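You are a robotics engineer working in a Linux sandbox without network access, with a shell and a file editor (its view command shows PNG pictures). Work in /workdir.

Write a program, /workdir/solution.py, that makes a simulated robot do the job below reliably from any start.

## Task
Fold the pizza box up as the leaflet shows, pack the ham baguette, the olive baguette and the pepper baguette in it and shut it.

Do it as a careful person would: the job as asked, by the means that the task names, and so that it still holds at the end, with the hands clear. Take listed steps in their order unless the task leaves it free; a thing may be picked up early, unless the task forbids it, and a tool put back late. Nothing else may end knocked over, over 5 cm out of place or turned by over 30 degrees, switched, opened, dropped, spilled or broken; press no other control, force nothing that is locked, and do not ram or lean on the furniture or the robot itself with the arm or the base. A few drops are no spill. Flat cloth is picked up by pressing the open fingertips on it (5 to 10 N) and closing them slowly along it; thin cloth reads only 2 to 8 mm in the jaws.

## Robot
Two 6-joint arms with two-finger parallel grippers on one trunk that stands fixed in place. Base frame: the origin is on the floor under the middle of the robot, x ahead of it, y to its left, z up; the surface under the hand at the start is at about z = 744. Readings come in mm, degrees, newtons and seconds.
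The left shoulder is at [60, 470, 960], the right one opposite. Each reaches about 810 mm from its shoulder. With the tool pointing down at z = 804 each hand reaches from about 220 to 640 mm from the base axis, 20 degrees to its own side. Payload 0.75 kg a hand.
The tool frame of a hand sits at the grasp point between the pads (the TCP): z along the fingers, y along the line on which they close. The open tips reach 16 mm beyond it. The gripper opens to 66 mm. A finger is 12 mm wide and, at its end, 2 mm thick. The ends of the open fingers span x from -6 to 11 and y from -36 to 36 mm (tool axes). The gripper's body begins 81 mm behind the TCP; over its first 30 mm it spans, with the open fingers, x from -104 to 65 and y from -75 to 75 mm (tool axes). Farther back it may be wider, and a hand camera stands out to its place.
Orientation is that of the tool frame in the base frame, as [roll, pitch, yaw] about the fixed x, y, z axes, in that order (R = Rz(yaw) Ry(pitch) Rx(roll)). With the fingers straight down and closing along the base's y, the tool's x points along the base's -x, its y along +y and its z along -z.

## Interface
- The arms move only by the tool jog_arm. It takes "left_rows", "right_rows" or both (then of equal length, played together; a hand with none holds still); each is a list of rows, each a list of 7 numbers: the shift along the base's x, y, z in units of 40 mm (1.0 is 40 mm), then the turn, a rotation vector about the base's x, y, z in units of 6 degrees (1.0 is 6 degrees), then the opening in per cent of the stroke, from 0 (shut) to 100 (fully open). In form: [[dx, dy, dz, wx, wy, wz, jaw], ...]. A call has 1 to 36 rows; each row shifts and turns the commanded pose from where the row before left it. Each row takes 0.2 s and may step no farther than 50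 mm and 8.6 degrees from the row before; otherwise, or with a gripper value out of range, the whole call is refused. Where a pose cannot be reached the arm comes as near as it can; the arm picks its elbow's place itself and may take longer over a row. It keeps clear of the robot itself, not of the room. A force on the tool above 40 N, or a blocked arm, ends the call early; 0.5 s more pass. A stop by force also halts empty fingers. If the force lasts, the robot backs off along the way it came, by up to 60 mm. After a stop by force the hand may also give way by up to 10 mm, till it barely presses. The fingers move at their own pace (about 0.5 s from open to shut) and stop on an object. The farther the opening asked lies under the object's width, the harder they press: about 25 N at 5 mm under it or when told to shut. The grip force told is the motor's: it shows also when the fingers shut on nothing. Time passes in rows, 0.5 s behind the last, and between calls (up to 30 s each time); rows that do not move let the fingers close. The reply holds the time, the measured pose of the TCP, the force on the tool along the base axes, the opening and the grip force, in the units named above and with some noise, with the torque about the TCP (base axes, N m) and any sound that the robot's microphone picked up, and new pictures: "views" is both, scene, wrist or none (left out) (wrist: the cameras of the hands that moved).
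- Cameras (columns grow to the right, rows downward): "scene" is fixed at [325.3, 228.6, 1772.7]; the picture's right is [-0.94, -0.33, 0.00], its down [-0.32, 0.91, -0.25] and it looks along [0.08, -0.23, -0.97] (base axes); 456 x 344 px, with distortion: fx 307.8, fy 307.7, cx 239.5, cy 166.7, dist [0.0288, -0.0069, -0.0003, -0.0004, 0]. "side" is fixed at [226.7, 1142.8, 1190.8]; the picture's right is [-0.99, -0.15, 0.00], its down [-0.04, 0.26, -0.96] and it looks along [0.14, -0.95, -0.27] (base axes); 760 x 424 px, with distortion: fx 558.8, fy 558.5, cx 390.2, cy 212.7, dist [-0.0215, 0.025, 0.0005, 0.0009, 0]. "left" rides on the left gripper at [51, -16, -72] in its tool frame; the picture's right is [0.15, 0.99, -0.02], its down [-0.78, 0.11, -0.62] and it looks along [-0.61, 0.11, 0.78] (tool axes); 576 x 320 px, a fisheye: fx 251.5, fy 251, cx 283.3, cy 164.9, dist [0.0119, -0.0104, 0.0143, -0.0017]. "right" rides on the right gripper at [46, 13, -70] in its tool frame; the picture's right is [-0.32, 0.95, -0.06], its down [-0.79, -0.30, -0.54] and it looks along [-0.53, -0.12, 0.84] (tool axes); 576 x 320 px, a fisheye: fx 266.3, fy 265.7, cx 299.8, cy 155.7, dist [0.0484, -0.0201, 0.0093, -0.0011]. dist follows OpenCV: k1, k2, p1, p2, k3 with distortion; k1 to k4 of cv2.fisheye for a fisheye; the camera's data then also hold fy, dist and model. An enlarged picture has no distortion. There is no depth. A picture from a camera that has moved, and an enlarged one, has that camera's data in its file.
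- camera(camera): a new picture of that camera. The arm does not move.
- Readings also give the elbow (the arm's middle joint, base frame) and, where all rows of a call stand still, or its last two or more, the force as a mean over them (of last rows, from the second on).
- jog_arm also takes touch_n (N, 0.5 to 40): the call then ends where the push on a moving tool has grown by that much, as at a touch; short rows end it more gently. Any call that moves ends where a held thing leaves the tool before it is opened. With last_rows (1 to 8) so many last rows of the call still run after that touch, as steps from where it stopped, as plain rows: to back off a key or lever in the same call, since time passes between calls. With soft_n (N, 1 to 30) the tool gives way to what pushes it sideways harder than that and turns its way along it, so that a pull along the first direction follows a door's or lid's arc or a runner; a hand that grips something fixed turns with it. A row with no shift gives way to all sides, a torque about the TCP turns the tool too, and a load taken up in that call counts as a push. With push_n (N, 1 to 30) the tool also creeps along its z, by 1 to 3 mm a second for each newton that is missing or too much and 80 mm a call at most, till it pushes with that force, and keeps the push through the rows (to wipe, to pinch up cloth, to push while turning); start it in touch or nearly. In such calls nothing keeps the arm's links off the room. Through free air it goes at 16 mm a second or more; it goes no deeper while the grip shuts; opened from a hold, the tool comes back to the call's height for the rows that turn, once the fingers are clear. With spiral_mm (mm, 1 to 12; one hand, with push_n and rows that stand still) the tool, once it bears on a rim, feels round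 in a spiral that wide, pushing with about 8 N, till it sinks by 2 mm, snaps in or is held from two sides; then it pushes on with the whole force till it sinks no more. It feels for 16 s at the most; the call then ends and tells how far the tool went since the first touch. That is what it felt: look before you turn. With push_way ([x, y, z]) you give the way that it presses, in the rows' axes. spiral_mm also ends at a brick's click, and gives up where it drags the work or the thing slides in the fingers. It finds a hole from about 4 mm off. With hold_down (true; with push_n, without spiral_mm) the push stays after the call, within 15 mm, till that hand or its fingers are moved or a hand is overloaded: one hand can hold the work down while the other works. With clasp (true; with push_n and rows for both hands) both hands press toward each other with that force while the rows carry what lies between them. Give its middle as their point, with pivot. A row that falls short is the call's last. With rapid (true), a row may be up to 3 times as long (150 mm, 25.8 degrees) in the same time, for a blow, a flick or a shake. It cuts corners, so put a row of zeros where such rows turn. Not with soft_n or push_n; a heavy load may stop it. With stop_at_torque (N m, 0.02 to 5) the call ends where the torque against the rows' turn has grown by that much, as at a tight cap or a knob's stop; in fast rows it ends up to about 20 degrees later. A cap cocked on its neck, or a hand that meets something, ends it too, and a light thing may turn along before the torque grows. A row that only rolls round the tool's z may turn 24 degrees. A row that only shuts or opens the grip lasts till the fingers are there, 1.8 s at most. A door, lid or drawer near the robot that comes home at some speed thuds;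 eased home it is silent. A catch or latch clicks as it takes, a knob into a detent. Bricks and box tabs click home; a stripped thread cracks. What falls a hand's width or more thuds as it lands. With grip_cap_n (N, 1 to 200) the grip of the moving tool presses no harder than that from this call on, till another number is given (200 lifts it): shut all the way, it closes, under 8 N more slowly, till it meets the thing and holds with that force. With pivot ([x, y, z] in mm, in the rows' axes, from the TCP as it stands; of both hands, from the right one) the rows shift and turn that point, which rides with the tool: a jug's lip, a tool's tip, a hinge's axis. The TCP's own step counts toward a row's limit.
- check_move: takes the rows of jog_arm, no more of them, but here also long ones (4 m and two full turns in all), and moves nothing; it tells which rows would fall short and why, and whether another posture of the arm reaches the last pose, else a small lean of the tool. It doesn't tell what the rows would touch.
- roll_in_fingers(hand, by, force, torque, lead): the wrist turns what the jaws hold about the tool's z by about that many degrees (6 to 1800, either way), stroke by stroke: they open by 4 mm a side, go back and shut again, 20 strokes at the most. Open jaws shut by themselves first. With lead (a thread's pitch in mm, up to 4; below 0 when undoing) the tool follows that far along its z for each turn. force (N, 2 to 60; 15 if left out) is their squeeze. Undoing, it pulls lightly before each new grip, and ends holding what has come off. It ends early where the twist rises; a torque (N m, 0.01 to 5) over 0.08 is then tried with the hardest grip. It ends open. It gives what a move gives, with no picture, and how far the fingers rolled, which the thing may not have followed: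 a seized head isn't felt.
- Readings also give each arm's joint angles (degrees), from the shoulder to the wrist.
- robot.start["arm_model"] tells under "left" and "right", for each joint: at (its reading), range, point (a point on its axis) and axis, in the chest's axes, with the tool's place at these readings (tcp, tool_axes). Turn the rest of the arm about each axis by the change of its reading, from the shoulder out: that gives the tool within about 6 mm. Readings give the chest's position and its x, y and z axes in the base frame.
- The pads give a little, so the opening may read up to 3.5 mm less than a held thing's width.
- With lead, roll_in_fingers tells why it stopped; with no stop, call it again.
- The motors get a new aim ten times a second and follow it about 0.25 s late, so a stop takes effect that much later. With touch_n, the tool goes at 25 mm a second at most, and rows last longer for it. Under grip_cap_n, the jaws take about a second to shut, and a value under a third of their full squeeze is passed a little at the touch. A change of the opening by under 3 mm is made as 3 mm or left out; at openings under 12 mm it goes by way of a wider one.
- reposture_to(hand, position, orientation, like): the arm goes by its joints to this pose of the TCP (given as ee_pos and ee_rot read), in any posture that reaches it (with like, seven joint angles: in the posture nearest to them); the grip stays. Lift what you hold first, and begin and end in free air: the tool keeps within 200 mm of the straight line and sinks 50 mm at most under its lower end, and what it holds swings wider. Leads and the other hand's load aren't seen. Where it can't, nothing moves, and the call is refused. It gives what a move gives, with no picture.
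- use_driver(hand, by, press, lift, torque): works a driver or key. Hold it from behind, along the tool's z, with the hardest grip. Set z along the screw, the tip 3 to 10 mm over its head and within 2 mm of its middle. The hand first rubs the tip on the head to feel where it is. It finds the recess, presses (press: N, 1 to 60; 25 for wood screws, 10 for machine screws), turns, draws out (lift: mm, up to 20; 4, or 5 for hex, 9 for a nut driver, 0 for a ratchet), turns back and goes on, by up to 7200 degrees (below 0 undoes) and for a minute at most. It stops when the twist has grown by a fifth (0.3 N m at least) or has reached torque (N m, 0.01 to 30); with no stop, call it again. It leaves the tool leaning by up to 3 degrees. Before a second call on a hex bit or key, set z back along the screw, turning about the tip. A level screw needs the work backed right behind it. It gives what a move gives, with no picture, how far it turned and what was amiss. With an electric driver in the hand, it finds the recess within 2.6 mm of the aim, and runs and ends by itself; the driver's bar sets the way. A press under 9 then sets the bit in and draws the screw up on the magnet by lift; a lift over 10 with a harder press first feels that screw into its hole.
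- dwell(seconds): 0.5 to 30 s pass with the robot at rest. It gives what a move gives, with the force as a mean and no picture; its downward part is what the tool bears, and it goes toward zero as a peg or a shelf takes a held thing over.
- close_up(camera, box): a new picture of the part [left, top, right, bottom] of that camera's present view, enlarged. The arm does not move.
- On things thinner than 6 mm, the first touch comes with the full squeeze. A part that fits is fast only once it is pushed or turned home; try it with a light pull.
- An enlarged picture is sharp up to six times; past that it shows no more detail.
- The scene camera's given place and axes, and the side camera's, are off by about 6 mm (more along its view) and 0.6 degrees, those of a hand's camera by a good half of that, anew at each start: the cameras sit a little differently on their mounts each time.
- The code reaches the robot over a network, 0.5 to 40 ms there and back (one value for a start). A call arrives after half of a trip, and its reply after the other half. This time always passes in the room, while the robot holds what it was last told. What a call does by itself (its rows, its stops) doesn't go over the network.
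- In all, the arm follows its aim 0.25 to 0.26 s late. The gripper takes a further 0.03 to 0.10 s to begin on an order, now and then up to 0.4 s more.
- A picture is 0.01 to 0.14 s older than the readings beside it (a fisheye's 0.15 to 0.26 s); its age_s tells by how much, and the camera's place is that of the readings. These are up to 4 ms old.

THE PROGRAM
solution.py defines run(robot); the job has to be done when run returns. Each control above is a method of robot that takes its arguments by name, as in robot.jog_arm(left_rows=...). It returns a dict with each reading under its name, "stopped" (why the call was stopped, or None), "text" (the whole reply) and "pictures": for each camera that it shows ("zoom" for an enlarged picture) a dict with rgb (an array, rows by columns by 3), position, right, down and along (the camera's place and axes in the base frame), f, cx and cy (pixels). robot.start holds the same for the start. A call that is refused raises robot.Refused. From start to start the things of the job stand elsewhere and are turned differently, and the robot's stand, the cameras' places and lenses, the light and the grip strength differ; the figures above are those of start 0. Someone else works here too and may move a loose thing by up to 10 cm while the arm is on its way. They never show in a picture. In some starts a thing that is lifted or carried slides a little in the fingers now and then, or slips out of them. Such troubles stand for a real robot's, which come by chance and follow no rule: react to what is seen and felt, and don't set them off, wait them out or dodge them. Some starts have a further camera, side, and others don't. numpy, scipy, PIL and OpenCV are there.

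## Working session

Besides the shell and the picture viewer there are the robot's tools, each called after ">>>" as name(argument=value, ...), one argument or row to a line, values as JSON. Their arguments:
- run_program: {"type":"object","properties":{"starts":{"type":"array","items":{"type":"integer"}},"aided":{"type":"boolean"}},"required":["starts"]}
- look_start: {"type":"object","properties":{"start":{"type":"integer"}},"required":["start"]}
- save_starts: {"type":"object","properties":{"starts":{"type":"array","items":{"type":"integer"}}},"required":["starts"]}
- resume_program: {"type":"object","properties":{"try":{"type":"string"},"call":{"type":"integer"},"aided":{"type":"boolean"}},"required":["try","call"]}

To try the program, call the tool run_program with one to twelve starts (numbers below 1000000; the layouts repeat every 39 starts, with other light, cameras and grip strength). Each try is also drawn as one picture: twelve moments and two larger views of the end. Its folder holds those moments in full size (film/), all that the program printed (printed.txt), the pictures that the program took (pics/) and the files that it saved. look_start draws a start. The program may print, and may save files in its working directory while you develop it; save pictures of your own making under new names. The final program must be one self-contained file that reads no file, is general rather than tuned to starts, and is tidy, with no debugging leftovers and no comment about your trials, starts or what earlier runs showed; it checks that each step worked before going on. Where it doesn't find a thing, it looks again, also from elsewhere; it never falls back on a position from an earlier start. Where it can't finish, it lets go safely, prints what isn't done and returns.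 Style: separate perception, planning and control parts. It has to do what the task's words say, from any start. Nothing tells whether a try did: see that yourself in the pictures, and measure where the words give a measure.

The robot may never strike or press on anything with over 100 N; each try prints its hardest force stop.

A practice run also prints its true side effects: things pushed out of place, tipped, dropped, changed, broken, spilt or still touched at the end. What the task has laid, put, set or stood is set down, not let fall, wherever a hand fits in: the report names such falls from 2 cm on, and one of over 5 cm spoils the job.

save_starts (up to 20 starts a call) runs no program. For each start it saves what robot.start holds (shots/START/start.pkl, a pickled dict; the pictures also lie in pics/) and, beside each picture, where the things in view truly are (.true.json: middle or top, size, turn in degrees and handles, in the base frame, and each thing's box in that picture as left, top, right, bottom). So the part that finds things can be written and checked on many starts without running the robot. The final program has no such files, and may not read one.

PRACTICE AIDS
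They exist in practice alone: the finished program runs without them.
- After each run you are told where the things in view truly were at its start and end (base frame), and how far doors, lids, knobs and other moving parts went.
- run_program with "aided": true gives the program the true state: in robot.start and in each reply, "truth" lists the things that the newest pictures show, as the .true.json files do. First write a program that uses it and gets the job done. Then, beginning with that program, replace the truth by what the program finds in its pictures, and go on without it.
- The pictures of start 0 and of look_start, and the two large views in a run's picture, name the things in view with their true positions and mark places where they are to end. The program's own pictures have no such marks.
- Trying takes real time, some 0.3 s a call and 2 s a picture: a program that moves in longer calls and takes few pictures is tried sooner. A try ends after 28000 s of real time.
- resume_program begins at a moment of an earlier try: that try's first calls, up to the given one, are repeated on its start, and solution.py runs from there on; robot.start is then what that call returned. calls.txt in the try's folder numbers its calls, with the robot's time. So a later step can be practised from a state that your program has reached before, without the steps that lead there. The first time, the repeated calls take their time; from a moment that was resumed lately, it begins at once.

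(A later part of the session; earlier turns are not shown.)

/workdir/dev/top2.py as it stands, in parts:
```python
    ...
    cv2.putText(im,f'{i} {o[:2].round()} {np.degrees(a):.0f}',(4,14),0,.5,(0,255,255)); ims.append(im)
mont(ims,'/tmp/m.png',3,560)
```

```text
truly, parts that move: pizza box right side turns from 90 (shut) to 0 (open) degrees: 0 at the start, 0 to 148.9 on the way, 89.4 at the end; pizza box right front ear turns from 90 (shut) to 0 (open) degrees: -0 at the start, -36.9 to 134.3 on the way, 89.6 at the end; pizza box front wall turns from 90 (shut) to 0 (open) degrees: -0 at the start, -0 to 91.1 on the way, 89.5 at the end; pizza box wall top turns from 90 (shut) to 0 (open) degrees: -0 at the start, -0 to 97.6 on the way, 81.2 at the end; pizza box inner wall turns from 90 (shut) to 0 (open) degrees: 0 at the start, 0 to 109.2 on the way, 97.9 at the end; pizza box right back ear turns from 90 (shut) to 0 (open) degrees: 0 at the start, -36.9 to 144.9 on the way, 84.3 at the end; pizza box back wall turns from 90 (shut) to 0 (open) degrees: -0 at the start, -0.7 to 89.3 on the way, 32.9 at the end; pizza box left side turns from 90 (shut) to 0 (open) degrees: 0 at the start, 0 to 147.5 on the way, 88.8 at the end

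start 249: the program ran to its end; ended at 1149 s after 656 calls; force stops 0; side effects: none; picture: runs/071_start249/film.png
truly, at the start (base frame, mm): pizza box middle [369.0, -152.0, 743.0], turned 176.0 degrees; ham baguette middle [571.0, 272.0, 756.0], turned -39.0 degrees; pizza box inside top [369.0, -154.0, 745.0], turned 176.0 degrees; olive baguette middle [524.0, 221.0, 756.0], turned -59.0 degrees; pepper baguette middle [460.0, 165.0, 756.0], turned -30.0 degrees; pizza box right side middle [253.0, -144.0, 743.0], turned to 0.0 degrees (shut 90.0, open 0.0); pizza box front wall middle [377.0, -32.0, 743.0], turned to -0.0 degrees (shut 90.0, open 0.0); pizza box right front ear middle [262.0, -22.0, 743.0], turned to -0.0 degrees (shut 90.0, open 0.0); pizza box wall top middle [379.0, -4.0, 743.0], turned to -0.0 degrees (shut 90.0, open 0.0); pizza box back wall middle [360.0, -273.0, 743.0], turned to -0.0 degrees (shut 90.0, open 0.0); pizza box right back ear middle [245.0, -264.0, 743.0], turned to 0.0 degrees (shut 90.0, open 0.0); pizza box left side middle [484.0, -160.0, 743.0], turned to 0.0 degrees (shut 90.0, open 0.0); pizza box inner wall middle [381.0, 22.0, 743.0], turned to 0.0 degrees (shut 90.0, open 0.0); pizza box left front ear middle [493.0, -38.0, 743.0], turned to -0.0 degrees (shut 90.0, open 0.0); baking tray middle [522.0, 211.0, 747.0], turned -43.0 degrees; pizza box left back ear middle [476.0, -280.0, 743.0], turned to 0.0 degrees (shut 90.0, open 0.0)
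truly, at the end (base frame, mm): pizza box middle [290.0, -28.0, 743.0], turned 178.0 degrees; ham baguette middle [287.0, -85.0, 755.0], turned -2.0 degrees; pizza box inside top [290.0, -30.0, 745.0], turned 178.0 degrees; olive baguette middle [417.0, 74.0, 752.0], turned -36.0 degrees; pepper baguette middle [459.0, 130.0, 756.0], turned -23.0 degrees; pizza box lid flap middle [278.0, -321.0, 887.0], turned to 51.0 degrees (shut 90.0, open 0.0); pizza box left lid wing middle [369.0, -238.0, 836.0], turned to 86.9 degrees (shut 90.0, open 0.0); pizza box lid middle [281.0, -242.0, 819.0], turned to -0.9 degrees (shut 90.0, open 0.0); pizza box right lid wing middle [196.0, -231.0, 836.0], turned to 94.1 degrees (shut 90.0, open 0.0); baking tray middle [513.0, 182.0, 747.0], turned -35.0 degrees; leaflet middle [696.0, -234.0, 874.0], turned -88.0 degrees; pizza box left back ear middle [351.0, -127.0, 768.0], turned to 84.1 degrees (shut 90.0, open 0.0); pizza box back wall middle [285.0, -145.0, 757.0], turned to 33.4 degrees (shut 90.0, open 0.0); pizza box wall top middle [294.0, 65.0, 792.0], turned to 80.4 degrees (shut 90.0, open 0.0); pizza box left front ear middle [356.0, 63.0, 768.0], turned to 89.6 degrees (shut 90.0, open 0.0); pizza box right back ear middle [221.0, -120.0, 767.0], turned to 87.8 degrees (shut 90.0, open 0.0)
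truly, parts that move: pizza box right side turns from 90 (shut) to 0 (open) degrees: 0 at the start, 0 to 145.9 on the way, 89.5 at the end; pizza box front wall turns from 90 (shut) to 0 (open) degrees: -0 at the start, -0 to 90.5 on the way, 89.5 at the end; pizza box right front ear turns from 90 (shut) to 0 (open) degrees: -0 at the start, -27.2 to 135.7 on the way, 89.6 at the end; pizza box wall top turns from 90 (shut) to 0 (open) degrees: -0 at the start, -0 to 97.4 on the way, 80.4 at the end; pizza box back wall turns from 90 (shut) to 0 (open) degrees: -0 at the start, -0.6 to 88.8 on the way, 33.4 at the end; pizza box right back ear turns from 90 (shut) to 0 (open) degrees: 0 at the start, -27.2 to 150.3 on the way, 87.8 at the end; pizza box left side turns from 90 (shut) to 0 (open) degrees: 0 at the start, 0 to 159.3 on the way, 89.2 at the end; pizza box inner wall turns from 90 (shut) to 0 (open) degrees: 0 at the start, 0 to 109.2 on the way, 98.6 at the end

start 252: the program ran to its end; ended at 929 s after 546 calls; force stops 0; side effects: none; picture: runs/071_start252/film.png
truly, at the start (base frame, mm): pizza box middle [443.0, -120.0, 738.0], turned -160.0 degrees; ham baguette middle [476.0, 158.0, 750.0], turned -132.0 degrees; pizza box inside top [443.0, -121.0, 740.0], turned -160.0 degrees; olive baguette middle [388.0, 191.0, 750.0], turned -99.0 degrees; pepper baguette middle [545.0, 131.0, 750.0], turned -104.0 degrees; pizza box right front ear middle [293.0, -43.0, 738.0], turned to -0.0 degrees (shut 90.0, open 0.0); pizza box right side middle [334.0, -158.0, 738.0], turned to -0.0 degrees (shut 90.0, open 0.0); pizza box front wall middle [403.0, -6.0, 738.0], turned to -0.0 degrees (shut 90.0, open 0.0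); pizza box wall top middle [393.0, 20.0, 738.0], turned to 0.0 degrees (shut 90.0, open 0.0); baking tray middle [471.0, 170.0, 742.0], turned 69.0 degrees; pizza box inner wall middle [384.0, 45.0, 738.0], turned to 0.0 degrees (shut 90.0, open 0.0); pizza box right back ear middle [374.0, -272.0, 738.0], turned to 0.0 degrees (shut 90.0, open 0.0); pizza box left front ear middle [511.0, 34.0, 738.0], turned to 0.0 degrees (shut 90.0, open 0.0); pizza box back wall middle [483.0, -233.0, 738.0], turned to 0.0 degrees (shut 90.0, open 0.0); pizza box left side middle [552.0, -81.0, 738.0], turned to 0.0 degrees (shut 90.0, open 0.0); pizza box left back ear middle [592.0, -194.0, 738.0], turned to 0.0 degrees (shut 90.0, open 0.0)
truly, at the end (base frame, mm): pizza box middle [326.0, -7.0, 738.0], turned -165.0 degrees; ham baguette middle [341.0, -68.0, 749.0], turned -166.0 degrees; pizza box inside top [326.0, -9.0, 740.0], turned -165.0 degrees; olive baguette middle [329.0, -13.0, 749.0], turned -165.0 degrees; pepper baguette middle [321.0, 46.0, 749.0], turned -166.0 degrees; pizza box lid flap middle [404.0, -289.0, 884.0], turned to 51.4 degrees (shut 90.0, open 0.0); pizza box lid middle [383.0, -213.0, 815.0], turned to -1.2 degrees (shut 90.0, open 0.0); pizza box right lid wing middle [298.0, -228.0, 833.0], turned to 94.2 degrees (shut 90.0, open 0.0); pizza box left lid wing middle [464.0, -183.0, 833.0], turned to 90.5 degrees (shut 90.0, open 0.0); baking tray middle [472.0, 171.0, 742.0], turned 69.0 degrees; pizza box back wall middle [357.0, -120.0, 752.0], turned to 34.2 degrees (shut 90.0, open 0.0); leaflet middle [754.0, -303.0, 869.0], turned -77.0 degrees; pizza box left front ear middle [362.0, 99.0, 763.0], turned to 89.6 degrees (shut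 90.0, open 0.0); pizza box right back ear middle [289.0, -117.0, 763.0], turned to 85.6 degrees (shut 90.0, open 0.0); pizza box wall top middle [301.0, 83.0, 787.0], turned to 80.2 degrees (shut 90.0, open 0.0); pizza box left back ear middle [414.0, -82.0, 762.0], turned to 84.6 degrees (shut 90.0, open 0.0)
truly, parts that move: pizza box right front ear turns from 90 (shut) to 0 (open) degrees: -0 at the start, -20.3 to 137.8 on the way, 89.6 at the end; pizza box right side turns from 90 (shut) to 0 (open) degrees: -0 at the start, -0 to 143.4 on the way, 88.7 at the end; pizza box front wall turns from 90 (shut) to 0 (open) degrees: -0 at the start, -0 to 90.6 on the way, 89.5 at the end; pizza box wall top turns from 90 (shut) to 0 (open) degrees: 0 at the start, 0 to 98.6 on the way, 80.2 at the end; pizza box inner wall turns from 90 (shut) to 0 (open) degrees: 0 at the start, 0 to 108.7 on the way, 98.9 at the end; pizza box right back ear turns from 90 (shut) to 0 (open) degrees: 0 at the start, -20.2 to 146.8 on the way, 85.6 at the end; pizza box left front ear turns from 90 (shut) to 0 (open) degrees: 0 at the start, -27.9 to 141.8 on the way, 89.6 at the end; pizza box back wall turns from 90 (shut) to 0 (open) degrees: 0 at the start, -0.6 to 90.2 on the way, 34.2 at the end

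start 255: the program ran to its end; ended at 1165 s after 704 calls; force stops 0; side effects: olive baguette broken; olive baguette is still touched; pepper baguette was let fall 4 cm into its place; picture: runs/071_start255/film.png
truly, at the start (base frame, mm): pizza box middle [355.0, -60.0, 748.0], turned 171.0 degrees; ham baguette middle [499.0, 243.0, 760.0], turned -113.0 degrees; pizza box inside top [355.0, -62.0, 749.0], turned 171.0 degrees; olive baguette middle [333.0, 329.0, 760.0], turned 86.0 degrees; pepper baguette middle [428.0, 274.0, 760.0], turned -122.0 degrees; pizza box front wall middle [373.0, 60.0, 748.0], turned to -0.0 degrees (shut 90.0, open 0.0); pizza box right side middle [241.0, -43.0, 748.0], turned to 0.0 degrees (shut 90.0, open 0.0); pizza box wall top middle [377.0, 87.0, 748.0], turned to -0.0 degrees (shut 90.0, open 0.0); pizza box left side middle [469.0, -77.0, 748.0], turned to 0.0 degrees (shut 90.0, open 0.0); pizza box inner wall middle [381.0, 113.0, 748.0], turned to 0.0 degrees (shut 90.0, open 0.0); pizza box right front ear middle [259.0, 78.0, 748.0], turned to -0.0 degrees (shut 90.0, open 0.0); pizza box back wall middle [337.0, -179.0, 748.0], turned to -0.0 degrees (shut 90.0, open 0.0); pizza box left front ear middle [487.0, 44.0, 748.0], turned to -0.0 degrees (shut 90.0, open 0.0); pizza box right back ear middle [223.0, -162.0, 748.0], turned to 0.0 degrees (shut 90.0, open 0.0); pizza box left back ear middle [451.0, -196.0, 748.0], turned to 0.0 degrees (shut 90.0, open 0.0); baking tray middle [415.0, 285.0, 751.0], turned -119.0 degrees
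truly, at the end (base frame, mm): pizza box middle [375.0, 11.0, 748.0], turned -160.0 degrees; ham baguette middle [385.0, -52.0, 759.0], turned -164.0 degrees; pizza box inside top [376.0, 10.0, 749.0], turned -160.0 degrees; olive baguette middle [409.0, 341.0, 1026.0], turned -10.0 degrees; pepper baguette middle [358.0, 63.0, 759.0], turned -160.0 degrees; pizza box lid flap middle [474.0, -264.0, 893.0], turned to 51.4 degrees (shut 90.0, open 0.0); pizza box right lid wing middle [365.0, -212.0, 841.0], turned to 96.5 degrees (shut 90.0, open 0.0); pizza box lid middle [448.0, -190.0, 824.0], turned to -1.0 degrees (shut 90.0, open 0.0); baking tray middle [414.0, 286.0, 751.0], turned -119.0 degrees; pizza box left lid wing middle [526.0, -154.0, 841.0], turned to 94.5 degrees (shut 90.0, open 0.0); leaflet middle [659.0, -186.0, 879.0], turned -106.0 degrees; pizza box left front ear middle [403.0, 120.0, 772.0], turned to 89.6 degrees (shut 90.0, open 0.0); pizza box wall top middle [343.0, 99.0, 796.0], turned to 80.7 degrees (shut 90.0, open 0.0); pizza box right back ear middle [346.0, -101.0, 772.0], turned to 85.4 degrees (shut 90.0, open 0.0); pizza box back wall middle [415.0, -99.0, 761.0], turned to 33.7 degrees (shut 90.0, open 0.0); pizza box front wall middle [342.0, 102.0, 772.0], turned to 89.5 degrees (shut 90.0, open 0.0)
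truly, parts that move: pizza box front wall turns from 90 (shut) to 0 (open) degrees: -0 at the start, -0 to 90.4 on the way, 89.5 at the end; pizza box right side turns from 90 (shut) to 0 (open) degrees: 0 at the start, 0 to 155.3 on the way, 89.1 at the end; pizza box wall top turns from 90 (shut) to 0 (open) degrees: -0 at the start, -0 to 97.6 on the way, 80.7 at the end; pizza box left side turns from 90 (shut) to 0 (open) degrees: 0 at the start, 0 to 159.6 on the way, 88.8 at the end; pizza box inner wall turns from 90 (shut) to 0 (open) degrees: 0 at the start, 0 to 109.5 on the way, 98.3 at the end; pizza box right front ear turns from 90 (shut) to 0 (open) degrees: -0 at the start, -60.5 to 121.6 on the way, 89.6 at the end; pizza box back wall turns from 90 (shut) to 0 (open) degrees: -0 at the start, -1.1 to 88.8 on the way, 33.7 at the end; pizza box left front ear turns from 90 (shut) to 0 (open) degrees: -0 at the start, -74.3 to 137.3 on the way, 89.6 at the end

start 258: the program ran to its end; ended at 1022 s after 598 calls; force stops 0; side effects: ham baguette was let fall 5 cm into its place; picture: runs/071_start258/film.png
truly, at the start (base frame, mm): pizza box middle [436.0, -135.0, 741.0], turned -158.0 degrees; ham baguette middle [485.0, 280.0, 753.0], turned 3.0 degrees; pizza box inside top [437.0, -137.0, 742.0], turned -158.0 degrees; olive baguette middle [454.0, 361.0, 753.0], turned -13.0 degrees; pepper baguette middle [486.0, 210.0, 753.0], turned -1.0 degrees; baking tray middle [472.0, 296.0, 745.0], turned 5.0 degrees; pizza box right front ear middle [283.0, -64.0, 741.0], turned to -0.0 degrees (shut 90.0, open 0.0); pizza box inner wall middle [371.0, 27.0, 741.0], turned to 0.0 degrees (shut 90.0, open 0.0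); pizza box right side middle [328.0, -178.0, 741.0], turned to 0.0 degrees (shut 90.0, open 0.0); pizza box wall top middle [381.0, 2.0, 741.0], turned to -0.0 degrees (shut 90.0, open 0.0); pizza box front wall middle [391.0, -23.0, 741.0], turned to -0.0 degrees (shut 90.0, open 0.0); pizza box left front ear middle [498.0, 21.0, 741.0], turned to -0.0 degrees (shut 90.0, open 0.0); pizza box right back ear middle [373.0, -290.0, 741.0], turned to 0.0 degrees (shut 90.0, open 0.0); pizza box back wall middle [481.0, -248.0, 741.0], turned to -0.0 degrees (shut 90.0, open 0.0); pizza box left side middle [543.0, -93.0, 741.0], turned to 0.0 degrees (shut 90.0, open 0.0)
truly, at the end (base frame, mm): pizza box middle [321.0, -18.0, 741.0], turned -173.0 degrees; ham baguette middle [328.0, -78.0, 752.0], turned 7.0 degrees; pizza box inside top [321.0, -20.0, 742.0], turned -173.0 degrees; olive baguette middle [328.0, -34.0, 752.0], turned 7.0 degrees; pepper baguette middle [316.0, 35.0, 752.0], turned 7.0 degrees; pizza box lid flap middle [356.0, -309.0, 885.0], turned to 51.7 degrees (shut 90.0, open 0.0); pizza box left lid wing middle [435.0, -212.0, 834.0], turned to 82.0 degrees (shut 90.0, open 0.0); pizza box lid middle [347.0, -231.0, 817.0], turned to -1.3 degrees (shut 90.0, open 0.0); pizza box right lid wing middle [259.0, -234.0, 834.0], turned to 89.5 degrees (shut 90.0, open 0.0); baking tray middle [475.0, 283.0, 745.0], turned 6.0 degrees; pizza box back wall middle [335.0, -134.0, 754.0], turned to 33.7 degrees (shut 90.0, open 0.0); pizza box left back ear middle [397.0, -106.0, 765.0], turned to 84.2 degrees (shut 90.0, open 0.0); pizza box right back ear middle [267.0, -118.0, 766.0], turned to 91.3 degrees (shut 90.0, open 0.0); pizza box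 left front ear middle [371.0, 82.0, 765.0], turned to 89.6 degrees (shut 90.0, open 0.0); pizza box wall top middle [309.0, 75.0, 790.0], turned to 80.5 degrees (shut 90.0, open 0.0); pizza box front wall middle [309.0, 78.0, 765.0], turned to 89.5 degrees (shut 90.0, open 0.0)
truly, parts that move: pizza box right front ear turns from 90 (shut) to 0 (open) degrees: -0 at the start, -56.8 to 136.6 on the way, 89.6 at the end; pizza box inner wall turns from 90 (shut) to 0 (open) degrees: 0 at the start, 0 to 109.2 on the way, 98.5 at the end; pizza box right side turns from 90 (shut) to 0 (open) degrees: 0 at the start, 0 to 154.2 on the way, 88.7 at the end; pizza box wall top turns from 90 (shut) to 0 (open) degrees: -0 at the start, -0 to 97.8 on the way, 80.5 at the end; pizza box front wall turns from 90 (shut) to 0 (open) degrees: -0 at the start, -0 to 90.6 on the way, 89.5 at the end; pizza box left front ear turns from 90 (shut) to 0 (open) degrees: -0 at the start, -47.6 to 141.4 on the way, 89.6 at the end; pizza box right back ear turns from 90 (shut) to 0 (open) degrees: 0 at the start, -56.8 to 156.9 on the way, 91.3 at the end; pizza box back wall turns from 90 (shut) to 0 (open) degrees: -0 at the start, -0.6 to 90.1 on the way, 33.7 at the end

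start 261: the program ran to its end; ended at 1096 s after 654 calls; force stops 0; side effects: pepper baguette was dropped, not set down; pepper baguette was let fall 6 cm into its place; picture: runs/071_start261/film.png
truly, at the start (base frame, mm): pizza box middle [438.0, -118.0, 739.0], turned 178.0 degrees; ham baguette middle [314.0, 161.0, 751.0], turned -74.0 degrees; pizza box inside top [438.0, -120.0, 741.0], turned 178.0 degrees; olive baguette middle [459.0, 195.0, 751.0], turned -88.0 degrees; pepper baguette middle [380.0, 178.0, 751.0], turned 88.0 degrees; baking tray middle [380.0, 178.0, 743.0], turned 108.0 degrees; pizza box right side middle [322.0, -113.0, 739.0], turned to 0.0 degrees (shut 90.0, open 0.0); pizza box right front ear middle [327.0, 9.0, 739.0], turned to -0.0 degrees (shut 90.0, open 0.0); pizza box front wall middle [443.0, 3.0, 739.0], turned to -0.0 degrees (shut 90.0, open 0.0); pizza box right back ear middle [317.0, -233.0, 739.0], turned to 0.0 degrees (shut 90.0, open 0.0); pizza box wall top middle [444.0, 30.0, 739.0], turned to -0.0 degrees (shut 90.0, open 0.0); pizza box back wall middle [433.0, -239.0, 739.0], turned to -0.0 degrees (shut 90.0, open 0.0); pizza box inner wall middle [445.0, 57.0, 739.0], turned to 0.0 degrees (shut 90.0, open 0.0); pizza box left side middle [553.0, -123.0, 739.0], turned to 0.0 degrees (shut 90.0, open 0.0); pizza box left front ear middle [558.0, 0.0, 739.0], turned to -0.0 degrees (shut 90.0, open 0.0); pizza box left back ear middle [548.0, -243.0, 739.0], turned to 0.0 degrees (shut 90.0, open 0.0)
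truly, at the end (base frame, mm): pizza box middle [311.0, -27.0, 739.0], turned -172.0 degrees; ham baguette middle [313.0, -91.0, 750.0], turned 6.0 degrees; pizza box inside top [311.0, -28.0, 741.0], turned -172.0 degrees; olive baguette middle [324.0, -41.0, 750.0], turned -174.0 degrees; pepper baguette middle [292.0, 26.0, 750.0], turned 6.0 degrees; pizza box lid flap middle [350.0, -316.0, 886.0], turned to 51.6 degrees (shut 90.0, open 0.0); pizza box left lid wing middle [422.0, -219.0, 834.0], turned to 97.9 degrees (shut 90.0, open 0.0); pizza box lid middle [339.0, -238.0, 817.0], turned to -1.2 degrees (shut 90.0, open 0.0); pizza box right lid wing middle [253.0, -242.0, 834.0], turned to 94.5 degrees (shut 90.0, open 0.0); baking tray middle [380.0, 188.0, 743.0], turned 105.0 degrees; pizza box back wall middle [326.0, -142.0, 753.0], turned to 34.3 degrees (shut 90.0, open 0.0); pizza box left back ear middle [388.0, -113.0, 764.0], turned to 85.6 degrees (shut 90.0, open 0.0); pizza box right back ear middle [259.0, -126.0, 764.0], turned to 94.4 degrees (shut 90.0, open 0.0); pizza box left front ear middle [361.0, 74.0, 764.0], turned to 89.6 degrees (shut 90.0, open 0.0); leaflet middle [698.0, -147.0, 871.0], turned -83.0 degrees; pizza box wall top middle [299.0, 66.0, 788.0], turned to 80.9 degrees (shut 90.0, open 0.0)
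truly, parts that move: pizza box right side turns from 90 (shut) to 0 (open) degrees: 0 at the start, 0 to 151.6 on the way, 88.8 at the end; pizza box right front ear turns from 90 (shut) to 0 (open) degrees: -0 at the start, -47.3 to 130.7 on the way, 89.6 at the end; pizza box front wall turns from 90 (shut) to 0 (open) degrees: -0 at the start, -0 to 90.6 on the way, 89.5 at the end; pizza box right back ear turns from 90 (shut) to 0 (open) degrees: 0 at the start, -47.3 to 160.7 on the way, 94.4 at the end; pizza box wall top turns from 90 (shut) to 0 (open) degrees: -0 at the start, -0 to 98.1 on the way, 80.9 at the end; pizza box back wall turns from 90 (shut) to 0 (open) degrees: -0 at the start, -0.3 to 89.6 on the way, 34.3 at the end; pizza box inner wall turns from 90 (shut) to 0 (open) degrees: 0 at the start, 0 to 109.3 on the way, 98.2 at the end; pizza box left side turns from 90 (shut) to 0 (open) degrees: 0 at the start, 0 to 159 on the way, 89.3 at the end

start 264: the program ran to its end; ended at 1147 s after 742 calls; force stops 0; side effects: pepper baguette was dropped, not set down; olive baguette was let fall 4 cm into its place; pepper baguette was let fall 6 cm into its place; picture: runs/071_start264/film.png
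truly, at the start (base frame, mm): pizza box middle [440.0, -186.0, 746.0], turned 153.0 degrees; ham baguette middle [551.0, 200.0, 758.0], turned 104.0 degrees; pizza box inside top [439.0, -188.0, 748.0], turned 153.0 degrees; olive baguette middle [403.0, 149.0, 758.0], turned 120.0 degrees; pepper baguette middle [478.0, 185.0, 758.0], turned -76.0 degrees; pizza box right side middle [336.0, -135.0, 746.0], turned to 0.0 degrees (shut 90.0, open 0.0); baking tray middle [482.0, 181.0, 750.0], turned 109.0 degrees; pizza box right front ear middle [391.0, -25.0, 746.0], turned to -0.0 degrees (shut 90.0, open 0.0); pizza box right back ear middle [283.0, -242.0, 746.0], turned to 0.0 degrees (shut 90.0, open 0.0); pizza box front wall middle [494.0, -78.0, 746.0], turned to -0.0 degrees (shut 90.0, open 0.0); pizza box wall top middle [506.0, -54.0, 746.0], turned to -0.0 degrees (shut 90.0, open 0.0); pizza box back wall middle [386.0, -294.0, 746.0], turned to -0.0 degrees (shut 90.0, open 0.0); pizza box inner wall middle [518.0, -30.0, 746.0], turned to 0.0 degrees (shut 90.0, open 0.0); pizza box left side middle [543.0, -238.0, 746.0], turned to 0.0 degrees (shut 90.0, open 0.0); pizza box right lid wing middle [238.0, -353.0, 746.0], turned to 0.0 degrees (shut 90.0, open 0.0); pizza box left front ear middle [598.0, -128.0, 746.0], turned to -0.0 degrees (shut 90.0, open 0.0)
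truly, at the end (base frame, mm): pizza box middle [321.0, -55.0, 746.0], turned 174.0 degrees; ham baguette middle [313.0, -123.0, 757.0], turned 174.0 degrees; pizza box inside top [321.0, -57.0, 748.0], turned 174.0 degrees; olive baguette middle [325.0, -64.0, 757.0], turned 174.0 degrees; pepper baguette middle [390.0, 60.0, 761.0], turned -3.0 degrees; pizza box lid flap middle [291.0, -345.0, 893.0], turned to 52.2 degrees (shut 90.0, open 0.0); pizza box left lid wing middle [385.0, -269.0, 841.0], turned to 94.3 degrees (shut 90.0, open 0.0); pizza box lid middle [299.0, -267.0, 823.0], turned to -1.0 degrees (shut 90.0, open 0.0); pizza box right lid wing middle [214.0, -251.0, 841.0], turned to 92.3 degrees (shut 90.0, open 0.0); pizza box left back ear middle [376.0, -157.0, 771.0], turned to 85.4 degrees (shut 90.0, open 0.0); baking tray middle [481.0, 181.0, 750.0], turned 109.0 degrees; pizza box back wall middle [309.0, -171.0, 760.0], turned to 34.1 degrees (shut 90.0, open 0.0); leaflet middle [738.0, -284.0, 877.0], turned -106.0 degrees; pizza box right back ear middle [247.0, -141.0, 771.0], turned to 91.3 degrees (shut 90.0, open 0.0); pizza box left side middle [412.0, -65.0, 770.0], turned to 89.2 degrees (shut 90.0, open 0.0); pizza box wall top middle [331.0, 38.0, 795.0], turned to 81.5 degrees (shut 90.0, open 0.0)
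truly, parts that move: pizza box right side turns from 90 (shut) to 0 (open) degrees: 0 at the start, 0 to 153.4 on the way, 88.8 at the end; pizza box right front ear turns from 90 (shut) to 0 (open) degrees: -0 at the start, -53.8 to 134.1 on the way, 89.6 at the end; pizza box right back ear turns from 90 (shut) to 0 (open) degrees: 0 at the start, -53.7 to 159.3 on the way, 91.3 at the end; pizza box front wall turns from 90 (shut) to 0 (open) degrees: -0 at the start, -0 to 90.5 on the way, 89.5 at the end; pizza box wall top turns from 90 (shut) to 0 (open) degrees: -0 at the start, -0 to 98.6 on the way, 81.5 at the end; pizza box back wall turns from 90 (shut) to 0 (open) degrees: -0 at the start, -1 to 88.3 on the way, 34.1 at the end; pizza box inner wall turns from 90 (shut) to 0 (open) degrees: 0 at the start, 0 to 109.3 on the way, 97.5 at the end; pizza box left side turns from 90 (shut) to 0 (open) degrees: 0 at the start, 0 to 159 on the way, 89.2 at the end
```

```bash
cd /workdir; for d in runs/071_start*; do echo "### $d"; sed -n '/packing the ham/,$p' $d/out.txt | grep -v " end t\| see \| room \| loaf \|^ plan" | sed 's/Trouble in packing the/T/; s/ baguette//' | cut -c1-130 | uniq | awk '/no room/{c++; if(c>2) next} /pack /&&c>2{next} {print}'; done
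```

```text
### runs/071_start232
== 523 packing the ham
523 pack ham local [137.3 181.1  15.9] yaw 58 slope 0 | d [3.4 3.2 1.9] tilt 0
534 DROP ham [68.6 60.5 68.4]
T ham: dropped
541 pack ham local [54.5 57.4 43.5] yaw 26 slope 27 | d [-1.8  0.6  3.6] tilt 35
T ham: it is not where it was
548 pack ham local [54.5 57.6 43.5] yaw 26 slope 27 | d [-1.8  0.6  3.6] tilt 35
T ham: it is not where it was
555 pack ham local [54.5 57.6 43.5] yaw 26 slope 27 | d [-1.8  0.6  3.6] tilt 35
T ham: it is not where it was
562 pack ham local [54.5 57.7 43.5] yaw 26 slope 27 | d [-1.8  0.6  3.6] tilt 35
T ham: it is not where it was
569 pack ham local [54.5 57.6 43.5] yaw 26 slope 27 | d [-1.8  0.6  3.6] tilt 35
== 587 packing the olive
587 pack olive local [ 60.4 221.7  16. ] yaw 65 slope 0 | d [2.4 2.1 2.1] tilt 0
598 DROP olive [ 30.2 108.3  68. ]
T olive: dropped
T olive: the box, the leaflet and the three baguettes are not all in sight
Not done: packing the olive, packing the pepper baguette, shutting the box (it does not come right).
### runs/071_start236
== 476 packing the ham
476 pack ham local [ 11.  228.2  15.9] yaw 64 slope 0 | d [-1.9 -3.6 -1.2] tilt 0
502 DROP ham [11.8 70.3 69. ]
T ham: dropped
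509 pack ham local [26.6 59.  16. ] yaw 12 slope 0 | d [-3.1 -4.2 -1.2] tilt 0
T ham: it is not where it was
531 pack ham local [26.2 57.8 16. ] yaw 13 slope 0 | d [-3.6 -3.8 -1.2] tilt 0
== 553 packing the olive
553 pack olive local [170.  203.5  16. ] yaw 59 slope 0 | d [-0.4 -2.8 -1.2] tilt 0
564 DROP olive [-0. -5. 68.]
T olive: dropped
571 pack olive local [ 2.1 -3.6 16. ] yaw 1 slope 0 | d [-3.6 -2.4 -1.2] tilt 0
== 589 packing the pepper
589 pack pepper local [ 71.4 185.1  16. ] yaw -85 slope 0 | d [-1.1 -2.  -1.2] tilt 0
600 DROP pepper [17.8 85.3 69.5]
T pepper: dropped
607 pack pepper local [-9.  42.2 16. ] yaw -5 slope 0 | d [ -6.5 -15.9 -12.2] tilt 90
T pepper: it is not where it was
629 pack pepper local [-9.1 43.1 16. ] yaw -7 slope 0 | d [ -6.6 -15.6 -12.3] tilt 90
T pepper: it is not where it was
636 pack pepper local [-9.1 43.1 16. ] yaw -7 slope 0 | d [ -6.6 -15.6 -12.3] tilt 90
T pepper: the right hand is held up
654 pack pepper local [-8.2 43.2 16. ] yaw -8 slope 0 | d [ -6.5 -15.4 -12.3] tilt 90
T pepper: the jaws have missed it
673 pack pepper local [-11.3  36.6  16. ] yaw 17 slope 0 | d [-4.2 -2.5 -1.3] tilt 180
T pepper: the left hand is held up
687 pack pepper local [-11.6  34.5  16. ] yaw 18 slope 0 | d [-4.6 -4.8 -1.3] tilt 180
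Not done: shutting the box (halt).
### runs/071_start238
== 581 packing the ham
581 pack ham local [219.6 125.9  16. ] yaw 49 slope 0 | d [11.9  0.2  0.2] tilt 0
596 DROP ham [ -0.7 -60.2  69. ]
T ham: dropped
603 pack ham local [  4.7 -60.8  16. ] yaw -0 slope 0 | d [12.2 -2.6  1.2] tilt 0
== 621 packing the olive
621 pack olive local [ 99.5 228.3  16. ] yaw 41 slope 0 | d [ 3.9 -6.1  0.1] tilt 0
647 DROP olive [ 94.9 115.5  68. ]
T olive: dropped
T olive: the box, the leaflet and the three baguettes are not all in sight
Not done: packing the olive, packing the pepper baguette, shutting the box (it does not come right).
### runs/071_start240
== 540 packing the ham
540 pack ham local [119.5 308.8  16. ] yaw 37 slope 0 | d [-0.5 -2.   2. ] tilt 0
551 DROP ham [29.9 32.2 68.7]
T ham: dropped
558 pack ham local [24.9 28.1 16. ] yaw 7 slope 0 | d [-2.5 -2.8  3. ] tilt 0
== 576 packing the olive
576 pack olive local [196.1 251.3  16. ] yaw 60 slope 0 | d [1.9 0.9 2. ] tilt 0
587 DROP olive [-0. -5. 68.]
T olive: dropped
594 pack olive local [-2.1  0.8 16. ] yaw -3 slope 0 | d [ 1.5 -1.5  3. ] tilt 0
== 612 packing the pepper
612 pack pepper local [ 35.1 335.5  16. ] yaw 50 slope 0 | d [0.1 0.2 1.9] tilt 0
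623 DROP pepper [-0. 52. 70.]
T pepper: dropped
630 pack pepper local [-0.2 63.8 16. ] yaw -0 slope 0 | d [-0.6 -1.8  2.9] tilt 0
Not done: shutting the box (halt).
### runs/071_start243
== 448 packing the ham
448 pack ham local [127.5 288.5  15.5] yaw 89 slope 0 | d [3.9 3.2 2.9] tilt 0
474 DROP ham [88.1 80.4 68. ]
T ham: dropped
481 pack ham local [132.1  52.   16. ] yaw 77 slope 0 | d [2.5 2.6 7.4] tilt 0
== 514 packing the olive
514 pack olive local [ 28.5 223.   16. ] yaw 69 slope 0 | d [1.9 4.2 3.4] tilt 0
525 DROP olive [ 3.6 23.5 68. ]
T olive: dropped
532 pack olive local [ 1.8 25.7 16. ] yaw 9 slope 0 | d [1.6 4.8 4.4] tilt 0
== 550 packing the pepper
550 pack pepper local [105.2 219.4  16. ] yaw 68 slope 0 | d [1.4 4.6 3.4] tilt 0
561 DROP pepper [26.3 93.9 69.5]
T pepper: dropped
568 pack pepper local [ -9.6 137.   16. ] yaw -18 slope 0 | d [0.4 2.5 7.4] tilt 180
586 pack pepper local [ -8.8 137.9  16. ] yaw -18 slope 0 | d [0.1 2.6 7.4] tilt 180
608 pack pepper local [-10.3 138.5  16. ] yaw -18 slope 0 | d [1.1 2.4 7.4] tilt 180
626 pack pepper local [-10.9 138.   16. ] yaw -17 slope 0 | d [0.4 2.6 7.4] tilt 180
648 pack pepper local [-12.  137.5  16. ] yaw -17 slope 0 | d [-0.8  2.2  7.4] tilt 179
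666 pack pepper local [-11.3 138.6  16. ] yaw -18 slope 0 | d [0.  2.4 7.4] tilt 180
684 pack pepper local [-12.  137.9  16. ] yaw -18 slope 0 | d [0.2 2.6 7.4] tilt 180
Not done: packing the pepper, shutting the box (it does not come right).
### runs/071_start246
== 454 packing the ham
454 pack ham local [ 46.8 367.7  16.4] yaw 56 slope 0 | d [-2.1  0.   0.3] tilt 0
465 DROP ham [ 5.8 -6.5 69.8]
T ham: dropped
472 pack ham local [ 2.3 -5.4 16. ] yaw 9 slope 0 | d [-1.1  2.9  1.9] tilt 0
== 490 packing the olive
490 pack olive local [197.1 317.5  16. ] yaw -89 slope 0 | d [-2.2  1.8 -0.1] tilt 0
501 DROP olive [49.3 75.6 68.8]
T olive: dropped
508 pack olive local [31.2 54.3 16. ] yaw -16 slope 0 | d [-1.2  3.1  1.9] tilt 0
  # 517 ['stopped in row 4 (right hand): the held thing left the tool; the commanded pose is now the measured one']
T olive: stopped in row 4 (right hand): the held thing left the tool; the commanded pose is now the measured one
524 pack olive local [27.8 47.3 16. ] yaw -17 slope 0 | d [-0.6  2.8  1.9] tilt 0
  # 533 ['stopped in row 4 (right hand): the held thing left the tool; the commanded pose is now the measured one']
T olive: stopped in row 4 (right hand): the held thing left the tool; the commanded pose is now the measured one
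540 pack olive local [24.5 42.2 16. ] yaw -17 slope 0 | d [-1.9  3.4  1.9] tilt 0
== 559 packing the pepper
559 pack pepper local [101.1 311.2  16. ] yaw 49 slope 0 | d [-2.5  1.1 -0.1] tilt 0
570 DROP pepper [12.6 84.4 69.8]
T pepper: dropped
577 pack pepper local [14.4 42.4 16. ] yaw -4 slope 0 | d [-2.9  2.   1.9] tilt 180
T pepper: the right hand is held up
591 pack pepper local [15.2 43.1 16. ] yaw -4 slope 0 | d [-2.1 -0.8  1.9] tilt 180
Not done: shutting the box (halt).
### runs/071_start249
== 437 packing the ham
437 pack ham local [ 92.2 435.   16. ] yaw -23 slope 0 | d [-4.1  1.8  1. ] tilt 0
463 DROP ham [31.  36.6 68. ]
T ham: dropped
470 pack ham local [25.5 36.2 16. ] yaw -8 slope 0 | d [-4.2  3.2  2. ] tilt 0
== 488 packing the olive
488 pack olive local [ 94.1 261.3  16. ] yaw -41 slope 0 | d [-4.8  1.8  1. ] tilt 0
499 DROP olive [ 47.  128.2  68. ]
T olive: dropped
506 pack olive local [ 41.  125.6  16. ] yaw 8 slope 0 | d [-5.4  3.4 -2. ] tilt 13
T olive: the left hand is held up
535 pack olive local [ 23.7 138.5  16. ] yaw 0 slope 0 | d [-5.6  2.9 -0.8] tilt 13
T olive: the jaws have missed it
550 pack olive local [ 25.  126.2  16. ] yaw -11 slope 0 | d [-6.1  3.4  5.2] tilt 0
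583 pack olive local [134.2 108.8  16. ] yaw -32 slope 0 | d [-4.4  2.1  5.2] tilt 0
601 pack olive local [131.  108.3  16. ] yaw -33 slope 0 | d [-4.8  1.8  5.2] tilt 0
619 pack olive local [127.6 107.6  16. ] yaw -34 slope 0 | d [-4.1  2.   5.2] tilt 0
637 pack olive local [125.5 103.6  16. ] yaw -33 slope 0 | d [-4.4  1.2  5.2] tilt 0
Not done: packing the olive, packing the pepper baguette, shutting the box (it does not come right).
### runs/071_start252
== 422 packing the ham
422 pack ham local [178.2 228.8  16.4] yaw 34 slope 0 | d [-6.6  2.5  3.3] tilt 0
448 DROP ham [117.5  56.5  68.4]
T ham: dropped
455 pack ham local [145.8  62.6  16. ] yaw 60 slope 0 | d [-6.9  3.9 -2.1] tilt 11
== 473 packing the olive
473 pack olive local [111.  178.8  16. ] yaw 66 slope 0 | d [-7.6  2.8  2.9] tilt 0
484 DROP olive [27.7 41.  68. ]
T olive: dropped
491 pack olive local [26.2 41.1 16. ] yaw 17 slope 0 | d [-5.2  1.5  3.9] tilt 0
== 509 packing the pepper
509 pack pepper local [250.   69.4  16. ] yaw 61 slope 0 | d [-6.4  4.1  2.9] tilt 0
520 DROP pepper [62.5 56.3 69.8]
T pepper: dropped
527 pack pepper local [48.1 57.5 42.9] yaw 27 slope 24 | d [-11.3  -1.6   5.8] tilt 32
Not done: shutting the box (halt).
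### runs/071_start255
== 498 packing the ham
498 pack ham local [195.  170.8  16. ] yaw 47 slope 0 | d [-8.2 -1.9  0.5] tilt 0
509 DROP ham [48.7 -2.3 68.7]
T ham: dropped
516 pack ham local [45.1 -2.8 41.8] yaw 7 slope 24 | d [-11.5  -2.2   2.3] tilt 28
== 536 packing the olive
536 pack olive local [ 70.1 315.5  16. ] yaw 66 slope 0 | d [-9.5  2.9  0.5] tilt 0
547 DROP olive [ 0. -5. 68.]
T olive: dropped
554 pack olive local [ 8.  -5.6 16. ] yaw -2 slope 0 | d [-6.4  1.   1.5] tilt 0
== 573 packing the pepper
573 pack pepper local [138.6 229.1  16. ] yaw 39 slope 0 | d [-9.4 -0.9  0.5] tilt 0
584 DROP pepper [17.3 74.1 69.8]
T pepper: dropped
591 pack pepper local [21.4 38.3 16. ] yaw -8 slope 0 | d [-9.2  0.8 -6.5] tilt 148
T pepper: the left hand is held up
605 pack pepper local [20.8 40.2 16. ] yaw 1 slope 0 | d [-10.4   0.2   1.5] tilt 180
T pepper: the left hand is held up
619 pack pepper local [20.7 40.3 16. ] yaw 1 slope 0 | d [-10.4   0.2   1.5] tilt 180
T pepper: the right hand is held up
633 pack pepper local [21.  49.8 16. ] yaw -3 slope 0 | d [-10.4  -0.8   1.5] tilt 180
T pepper: the left hand is held up
655 pack pepper local [21.8 49.9 16. ] yaw -4 slope 0 | d [-9.6 -0.4  1.5] tilt 180
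T pepper: the left hand is held up
677 pack pepper local [21.4 50.1 16. ] yaw -4 slope 0 | d [-10.   -0.4   1.6] tilt 180
Not done: shutting the box (halt).
### runs/071_start258
== 438 packing the ham
438 pack ham local [208.2 367.9  16.1] yaw -5 slope 0 | d [-1.4  3.5  2.1] tilt 0
464 DROP ham [ 25.7 -18.7  68.9]
T ham: dropped
471 pack ham local [ 24.8 -16.8  16. ] yaw -1 slope 0 | d [-0.2  0.5  3. ] tilt 0
== 489 packing the olive
489 pack olive local [186.8 356.   16. ] yaw -20 slope 0 | d [-2.5  3.9  2. ] tilt 0
500 DROP olive [23.4 40.1 68. ]
T olive: dropped
507 pack olive local [22.4 40.  16. ] yaw -2 slope 0 | d [-1.1  0.2  3. ] tilt 0
== 525 packing the pepper
525 pack pepper local [198.3 196.   16. ] yaw -7 slope 0 | d [-0.4  3.9  2. ] tilt 0
536 DROP pepper [ 99.1 124.   69. ]
T pepper: dropped
543 pack pepper local [ 98.7 125.7  16. ] yaw -4 slope 0 | d [-1.2  0.6  6. ] tilt 0
561 pack pepper local [-24.4  53.5  16. ] yaw -2 slope 0 | d [-1.4  0.1  3. ] tilt 0
579 pack pepper local [-21.7  43.8  16. ] yaw -1 slope 0 | d [-0.2  0.4  3. ] tilt 0
Not done: shutting the box (halt).
### runs/071_start261
== 479 packing the ham
479 pack ham local [-102.5  230.1   15.4] yaw -72 slope 0 | d [ 2.4 -6.1  2.1] tilt 0
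490 DROP ham [-12.8 -23.7  69. ]
T ham: dropped
497 pack ham local [-14.8 -35.2  16. ] yaw -6 slope 0 | d [ 1.2 -1.6  3.7] tilt 0
== 515 packing the olive
515 pack olive local [ 38.9 273.8  16. ] yaw -87 slope 0 | d [-0.2 -6.2  2.7] tilt 0
526 DROP olive [14.6 99.6 69.6]
T olive: dropped
533 pack olive local [-32.1 133.2  16. ] yaw -15 slope 0 | d [-7.6 -1.9  6.7] tilt 0
  # 557 ['stopped in row 4 (left hand): the held thing left the tool; the commanded pose is now the measured one']
T olive: stopped in row 4 (left hand): the held thing left the tool; the commanded pose is now the measured one
564 pack olive local [ 67.6 139.9  16. ] yaw -14 slope 0 | d [-5.4 -3.6  6.7] tilt 0
  # 573 ['stopped in row 4 (left hand): the held thing left the tool; the commanded pose is now the measured one']
T olive: stopped in row 4 (left hand): the held thing left the tool; the commanded pose is now the measured one
580 pack olive local [ 66.3 139.6  16. ] yaw -13 slope 0 | d [-5.9 -3.6  6.6] tilt 0
== 598 packing the pepper
598 pack pepper local [ 58.  264.8  16. ] yaw 88 slope 0 | d [-1.  -5.4  2.6] tilt 0
624 DROP pepper [ 0. 52. 70.]
T pepper: dropped
631 pack pepper local [ 7.9 56.7 16. ] yaw -5 slope 0 | d [ 2.1 -2.4  3.6] tilt 0
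Not done: shutting the box (halt).
### runs/071_start264
== 544 packing the ham
544 pack ham local [200.2 303.9  15.9] yaw -69 slope 0 | d [-1.4 -2.4  3. ] tilt 0
555 DROP ham [75.1 76.5 69.2]
T ham: dropped
562 pack ham local [72.9 78.4 63.6] yaw -27 slope 0 | d [-7.9 -1.3  3.7] tilt 4
== 580 packing the olive
580 pack olive local [ 61.9 237.7  16. ] yaw -53 slope 0 | d [-1.5 -2.5  3.1] tilt 0
591 DROP olive [ 0. -5. 69.]
T olive: dropped
598 pack olive local [-0.3 -6.4 16. ] yaw -1 slope 0 | d [-3.2 -2.6  4.1] tilt 0
== 616 packing the pepper
616 pack pepper local [135.7 278.7  16. ] yaw -68 slope 0 | d [ 1.1 -7.2  3.1] tilt 0
642 DROP pepper [ 32.5 102.3  69.5]
T pepper: dropped
T pepper: the box, the leaflet and the three baguettes are not all in sight
Not done: packing the pepper, shutting the box (it does not come right).
```

```bash
cd /workdir && python3 - <<'E'
import glob,cv2,numpy as np
ims=[]
for s in (232,238,264,243,249,255):
    f=sorted(glob.glob(f'runs/071_start{s}/pics/*_zoom.png'))[-1]; im=cv2.imread(f); im=cv2.resize(im,(600,int(600*im.shape[0]/im.shape[1]))); im=cv2.copyMakeBorder(im[:450],0,max(0,450-im.shape[0]),0,0,0); cv2.putText(im,f[14:],(5,20),0,.6,(0,0,255),2); ims.append(im)
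cv2.imwrite('/tmp/m.png',np.vstack([np.hstack(ims[:3]),np.hstack(ims[3:])]))
E
sed -n '/DROP pepper/,$p' runs/071_start243/out.txt | head -32 | cut -c1-150;  sed -n '/DROP olive/,$p' runs/071_start232/out.txt | head -8| cut -c1-150; sed -n '/DROP olive/,$p' runs/071_start238/out.txt | head -8| cut -c1-150; sed -n '/DROP pepper/,$p' runs/071_start264/out.txt | head -8| cut -c1-150
```

```text
561 DROP pepper [26.3 93.9 69.5]
Trouble in packing the pepper baguette: dropped
566 see True s205/215 d 2 4 2 -1 flap:56/51 far back ear:89/85 far wing:99/96 near wing:97/90
568 room 3s 2,6,-2 2,4,0 171 h3,5,1 o1,5,0 p0,2,3
568 pack pepper local [ -9.6 137.   16. ] yaw -18 slope 0 | d [0.4 2.5 7.4] tilt 180
 plan for_packing P=1 0.2s 3.1 [373.  59.] -2 left sc1.7
571 loaf [-4.1  4.1  0.  -3.3]
574 loaf [1.1 0.  0.  0. ]
576 end t967  | 0 -3 2 w46 g6 p0
577 end t970  | -0 0 -1 w0 g2 p0
580 see True s183/185 d 2 4 2 -0 lid:-4/-1 flap:56/51 far back ear:89/85 near wing:97/90
581 end t975  | 1 1 1 w0 g2 p0
584 see True s203/213 d 2 5 2 -1 lid:-4/-1 flap:56/51 far back ear:89/85 near wing:97/90
586 room 3s 2,6,-2 2,4,-1 171 h3,6,1 o1,5,0 p0,3,1
586 pack pepper local [ -8.8 137.9  16. ] yaw -18 slope 0 | d [0.1 2.6 7.4] tilt 180
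 plan for_packing P=1 0.3s 3.8 [373.  60.] -2 left sc1.8
588 see True s204/214 d 2 4 2 -1 lid:-5/-1 flap:56/51 far back ear:89/85 near wing:97/90
590 room 3s 2,6,-2 2,4,-1 171 h2,5,1 o1,5,0 p0,3,1
 plan for_packing P=445 0.5s 4.6 [373.  59.] -2 left sc1.7
593 loaf [-7.1  4.9  0.  -2.3]
596 loaf [1.1 0.  0.  0. ]
598 end t1006  | 1 -4 4 w46 g5 p0
599 end t1010  | -2 1 -1 w0 g2 p0
602 see True s177/183 d 2 4 2 -0 lid:-5/-1 flap:56/51 far back ear:89/85 near wing:97/90
603 end t1014  | -1 -1 -1 w0 g2 p0
606 see True s208/218 d 2 5 2 0 lid:-5/-1 flap:56/51 far back ear:89/85 far wing:99/96 near wing:97/90
608 room 4s 2,6,-2 2,4,-0 171 h3,5,1 o1,5,0 p1,2,-0
608 pack pepper local [-10.3 138.5  16. ] yaw -18 slope 0 | d [1.1 2.4 7.4] tilt 180
 plan for_packing P=1 0.2s 3.1 [374.  57.] -2 left sc1.7
611 loaf [-5.6  4.9  0.  -0.9]
614 loaf [ 1.9 -0.8  0.   0. ]
616 end t1040 box=372,52,-2 | 2 -3 3 w46 g4 p0
598 DROP olive [ 30.2 108.3  68. ]
Trouble in packing the olive baguette: dropped
603 see True s196/200 d 5 3 -1 0 far back ear:88/84
605 room 1s None
607 see True s194/198 d 5 3 -1 0 far back ear:88/84
609 room 1s None
611 see True s195/199 d 4 3 -1 0 far back ear:88/84
613 room 1s None
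647 DROP olive [ 94.9 115.5  68. ]
Trouble in packing the olive baguette: dropped
652 see True s157/158 d 6 -3 -2 -1 far back ear:92/88 near wing:97/94
654 room 1s None
656 see True s157/158 d 6 -3 -2 -1 far back ear:92/88 near wing:97/94
658 room 1s None
660 see True s156/158 d 6 -2 -2 -0 far back ear:92/88 near wing:97/94
662 room 1s None
642 DROP pepper [ 32.5 102.3  69.5]
Trouble in packing the pepper baguette: dropped
647 see True s182/203 d 0 -4 0 -0 flap:55/52 far back ear:91/85 far wing:99/94 near back ear:96/91
649 room 1s None
651 see True s183/204 d 0 -4 0 -0 far back ear:92/85 far wing:99/94 near back ear:96/91
653 room 1s None
655 see True s185/206 d 0 -3 0 -0 far back ear:92/85 far wing:99/94 near back ear:96/91
657 room 1s None
```

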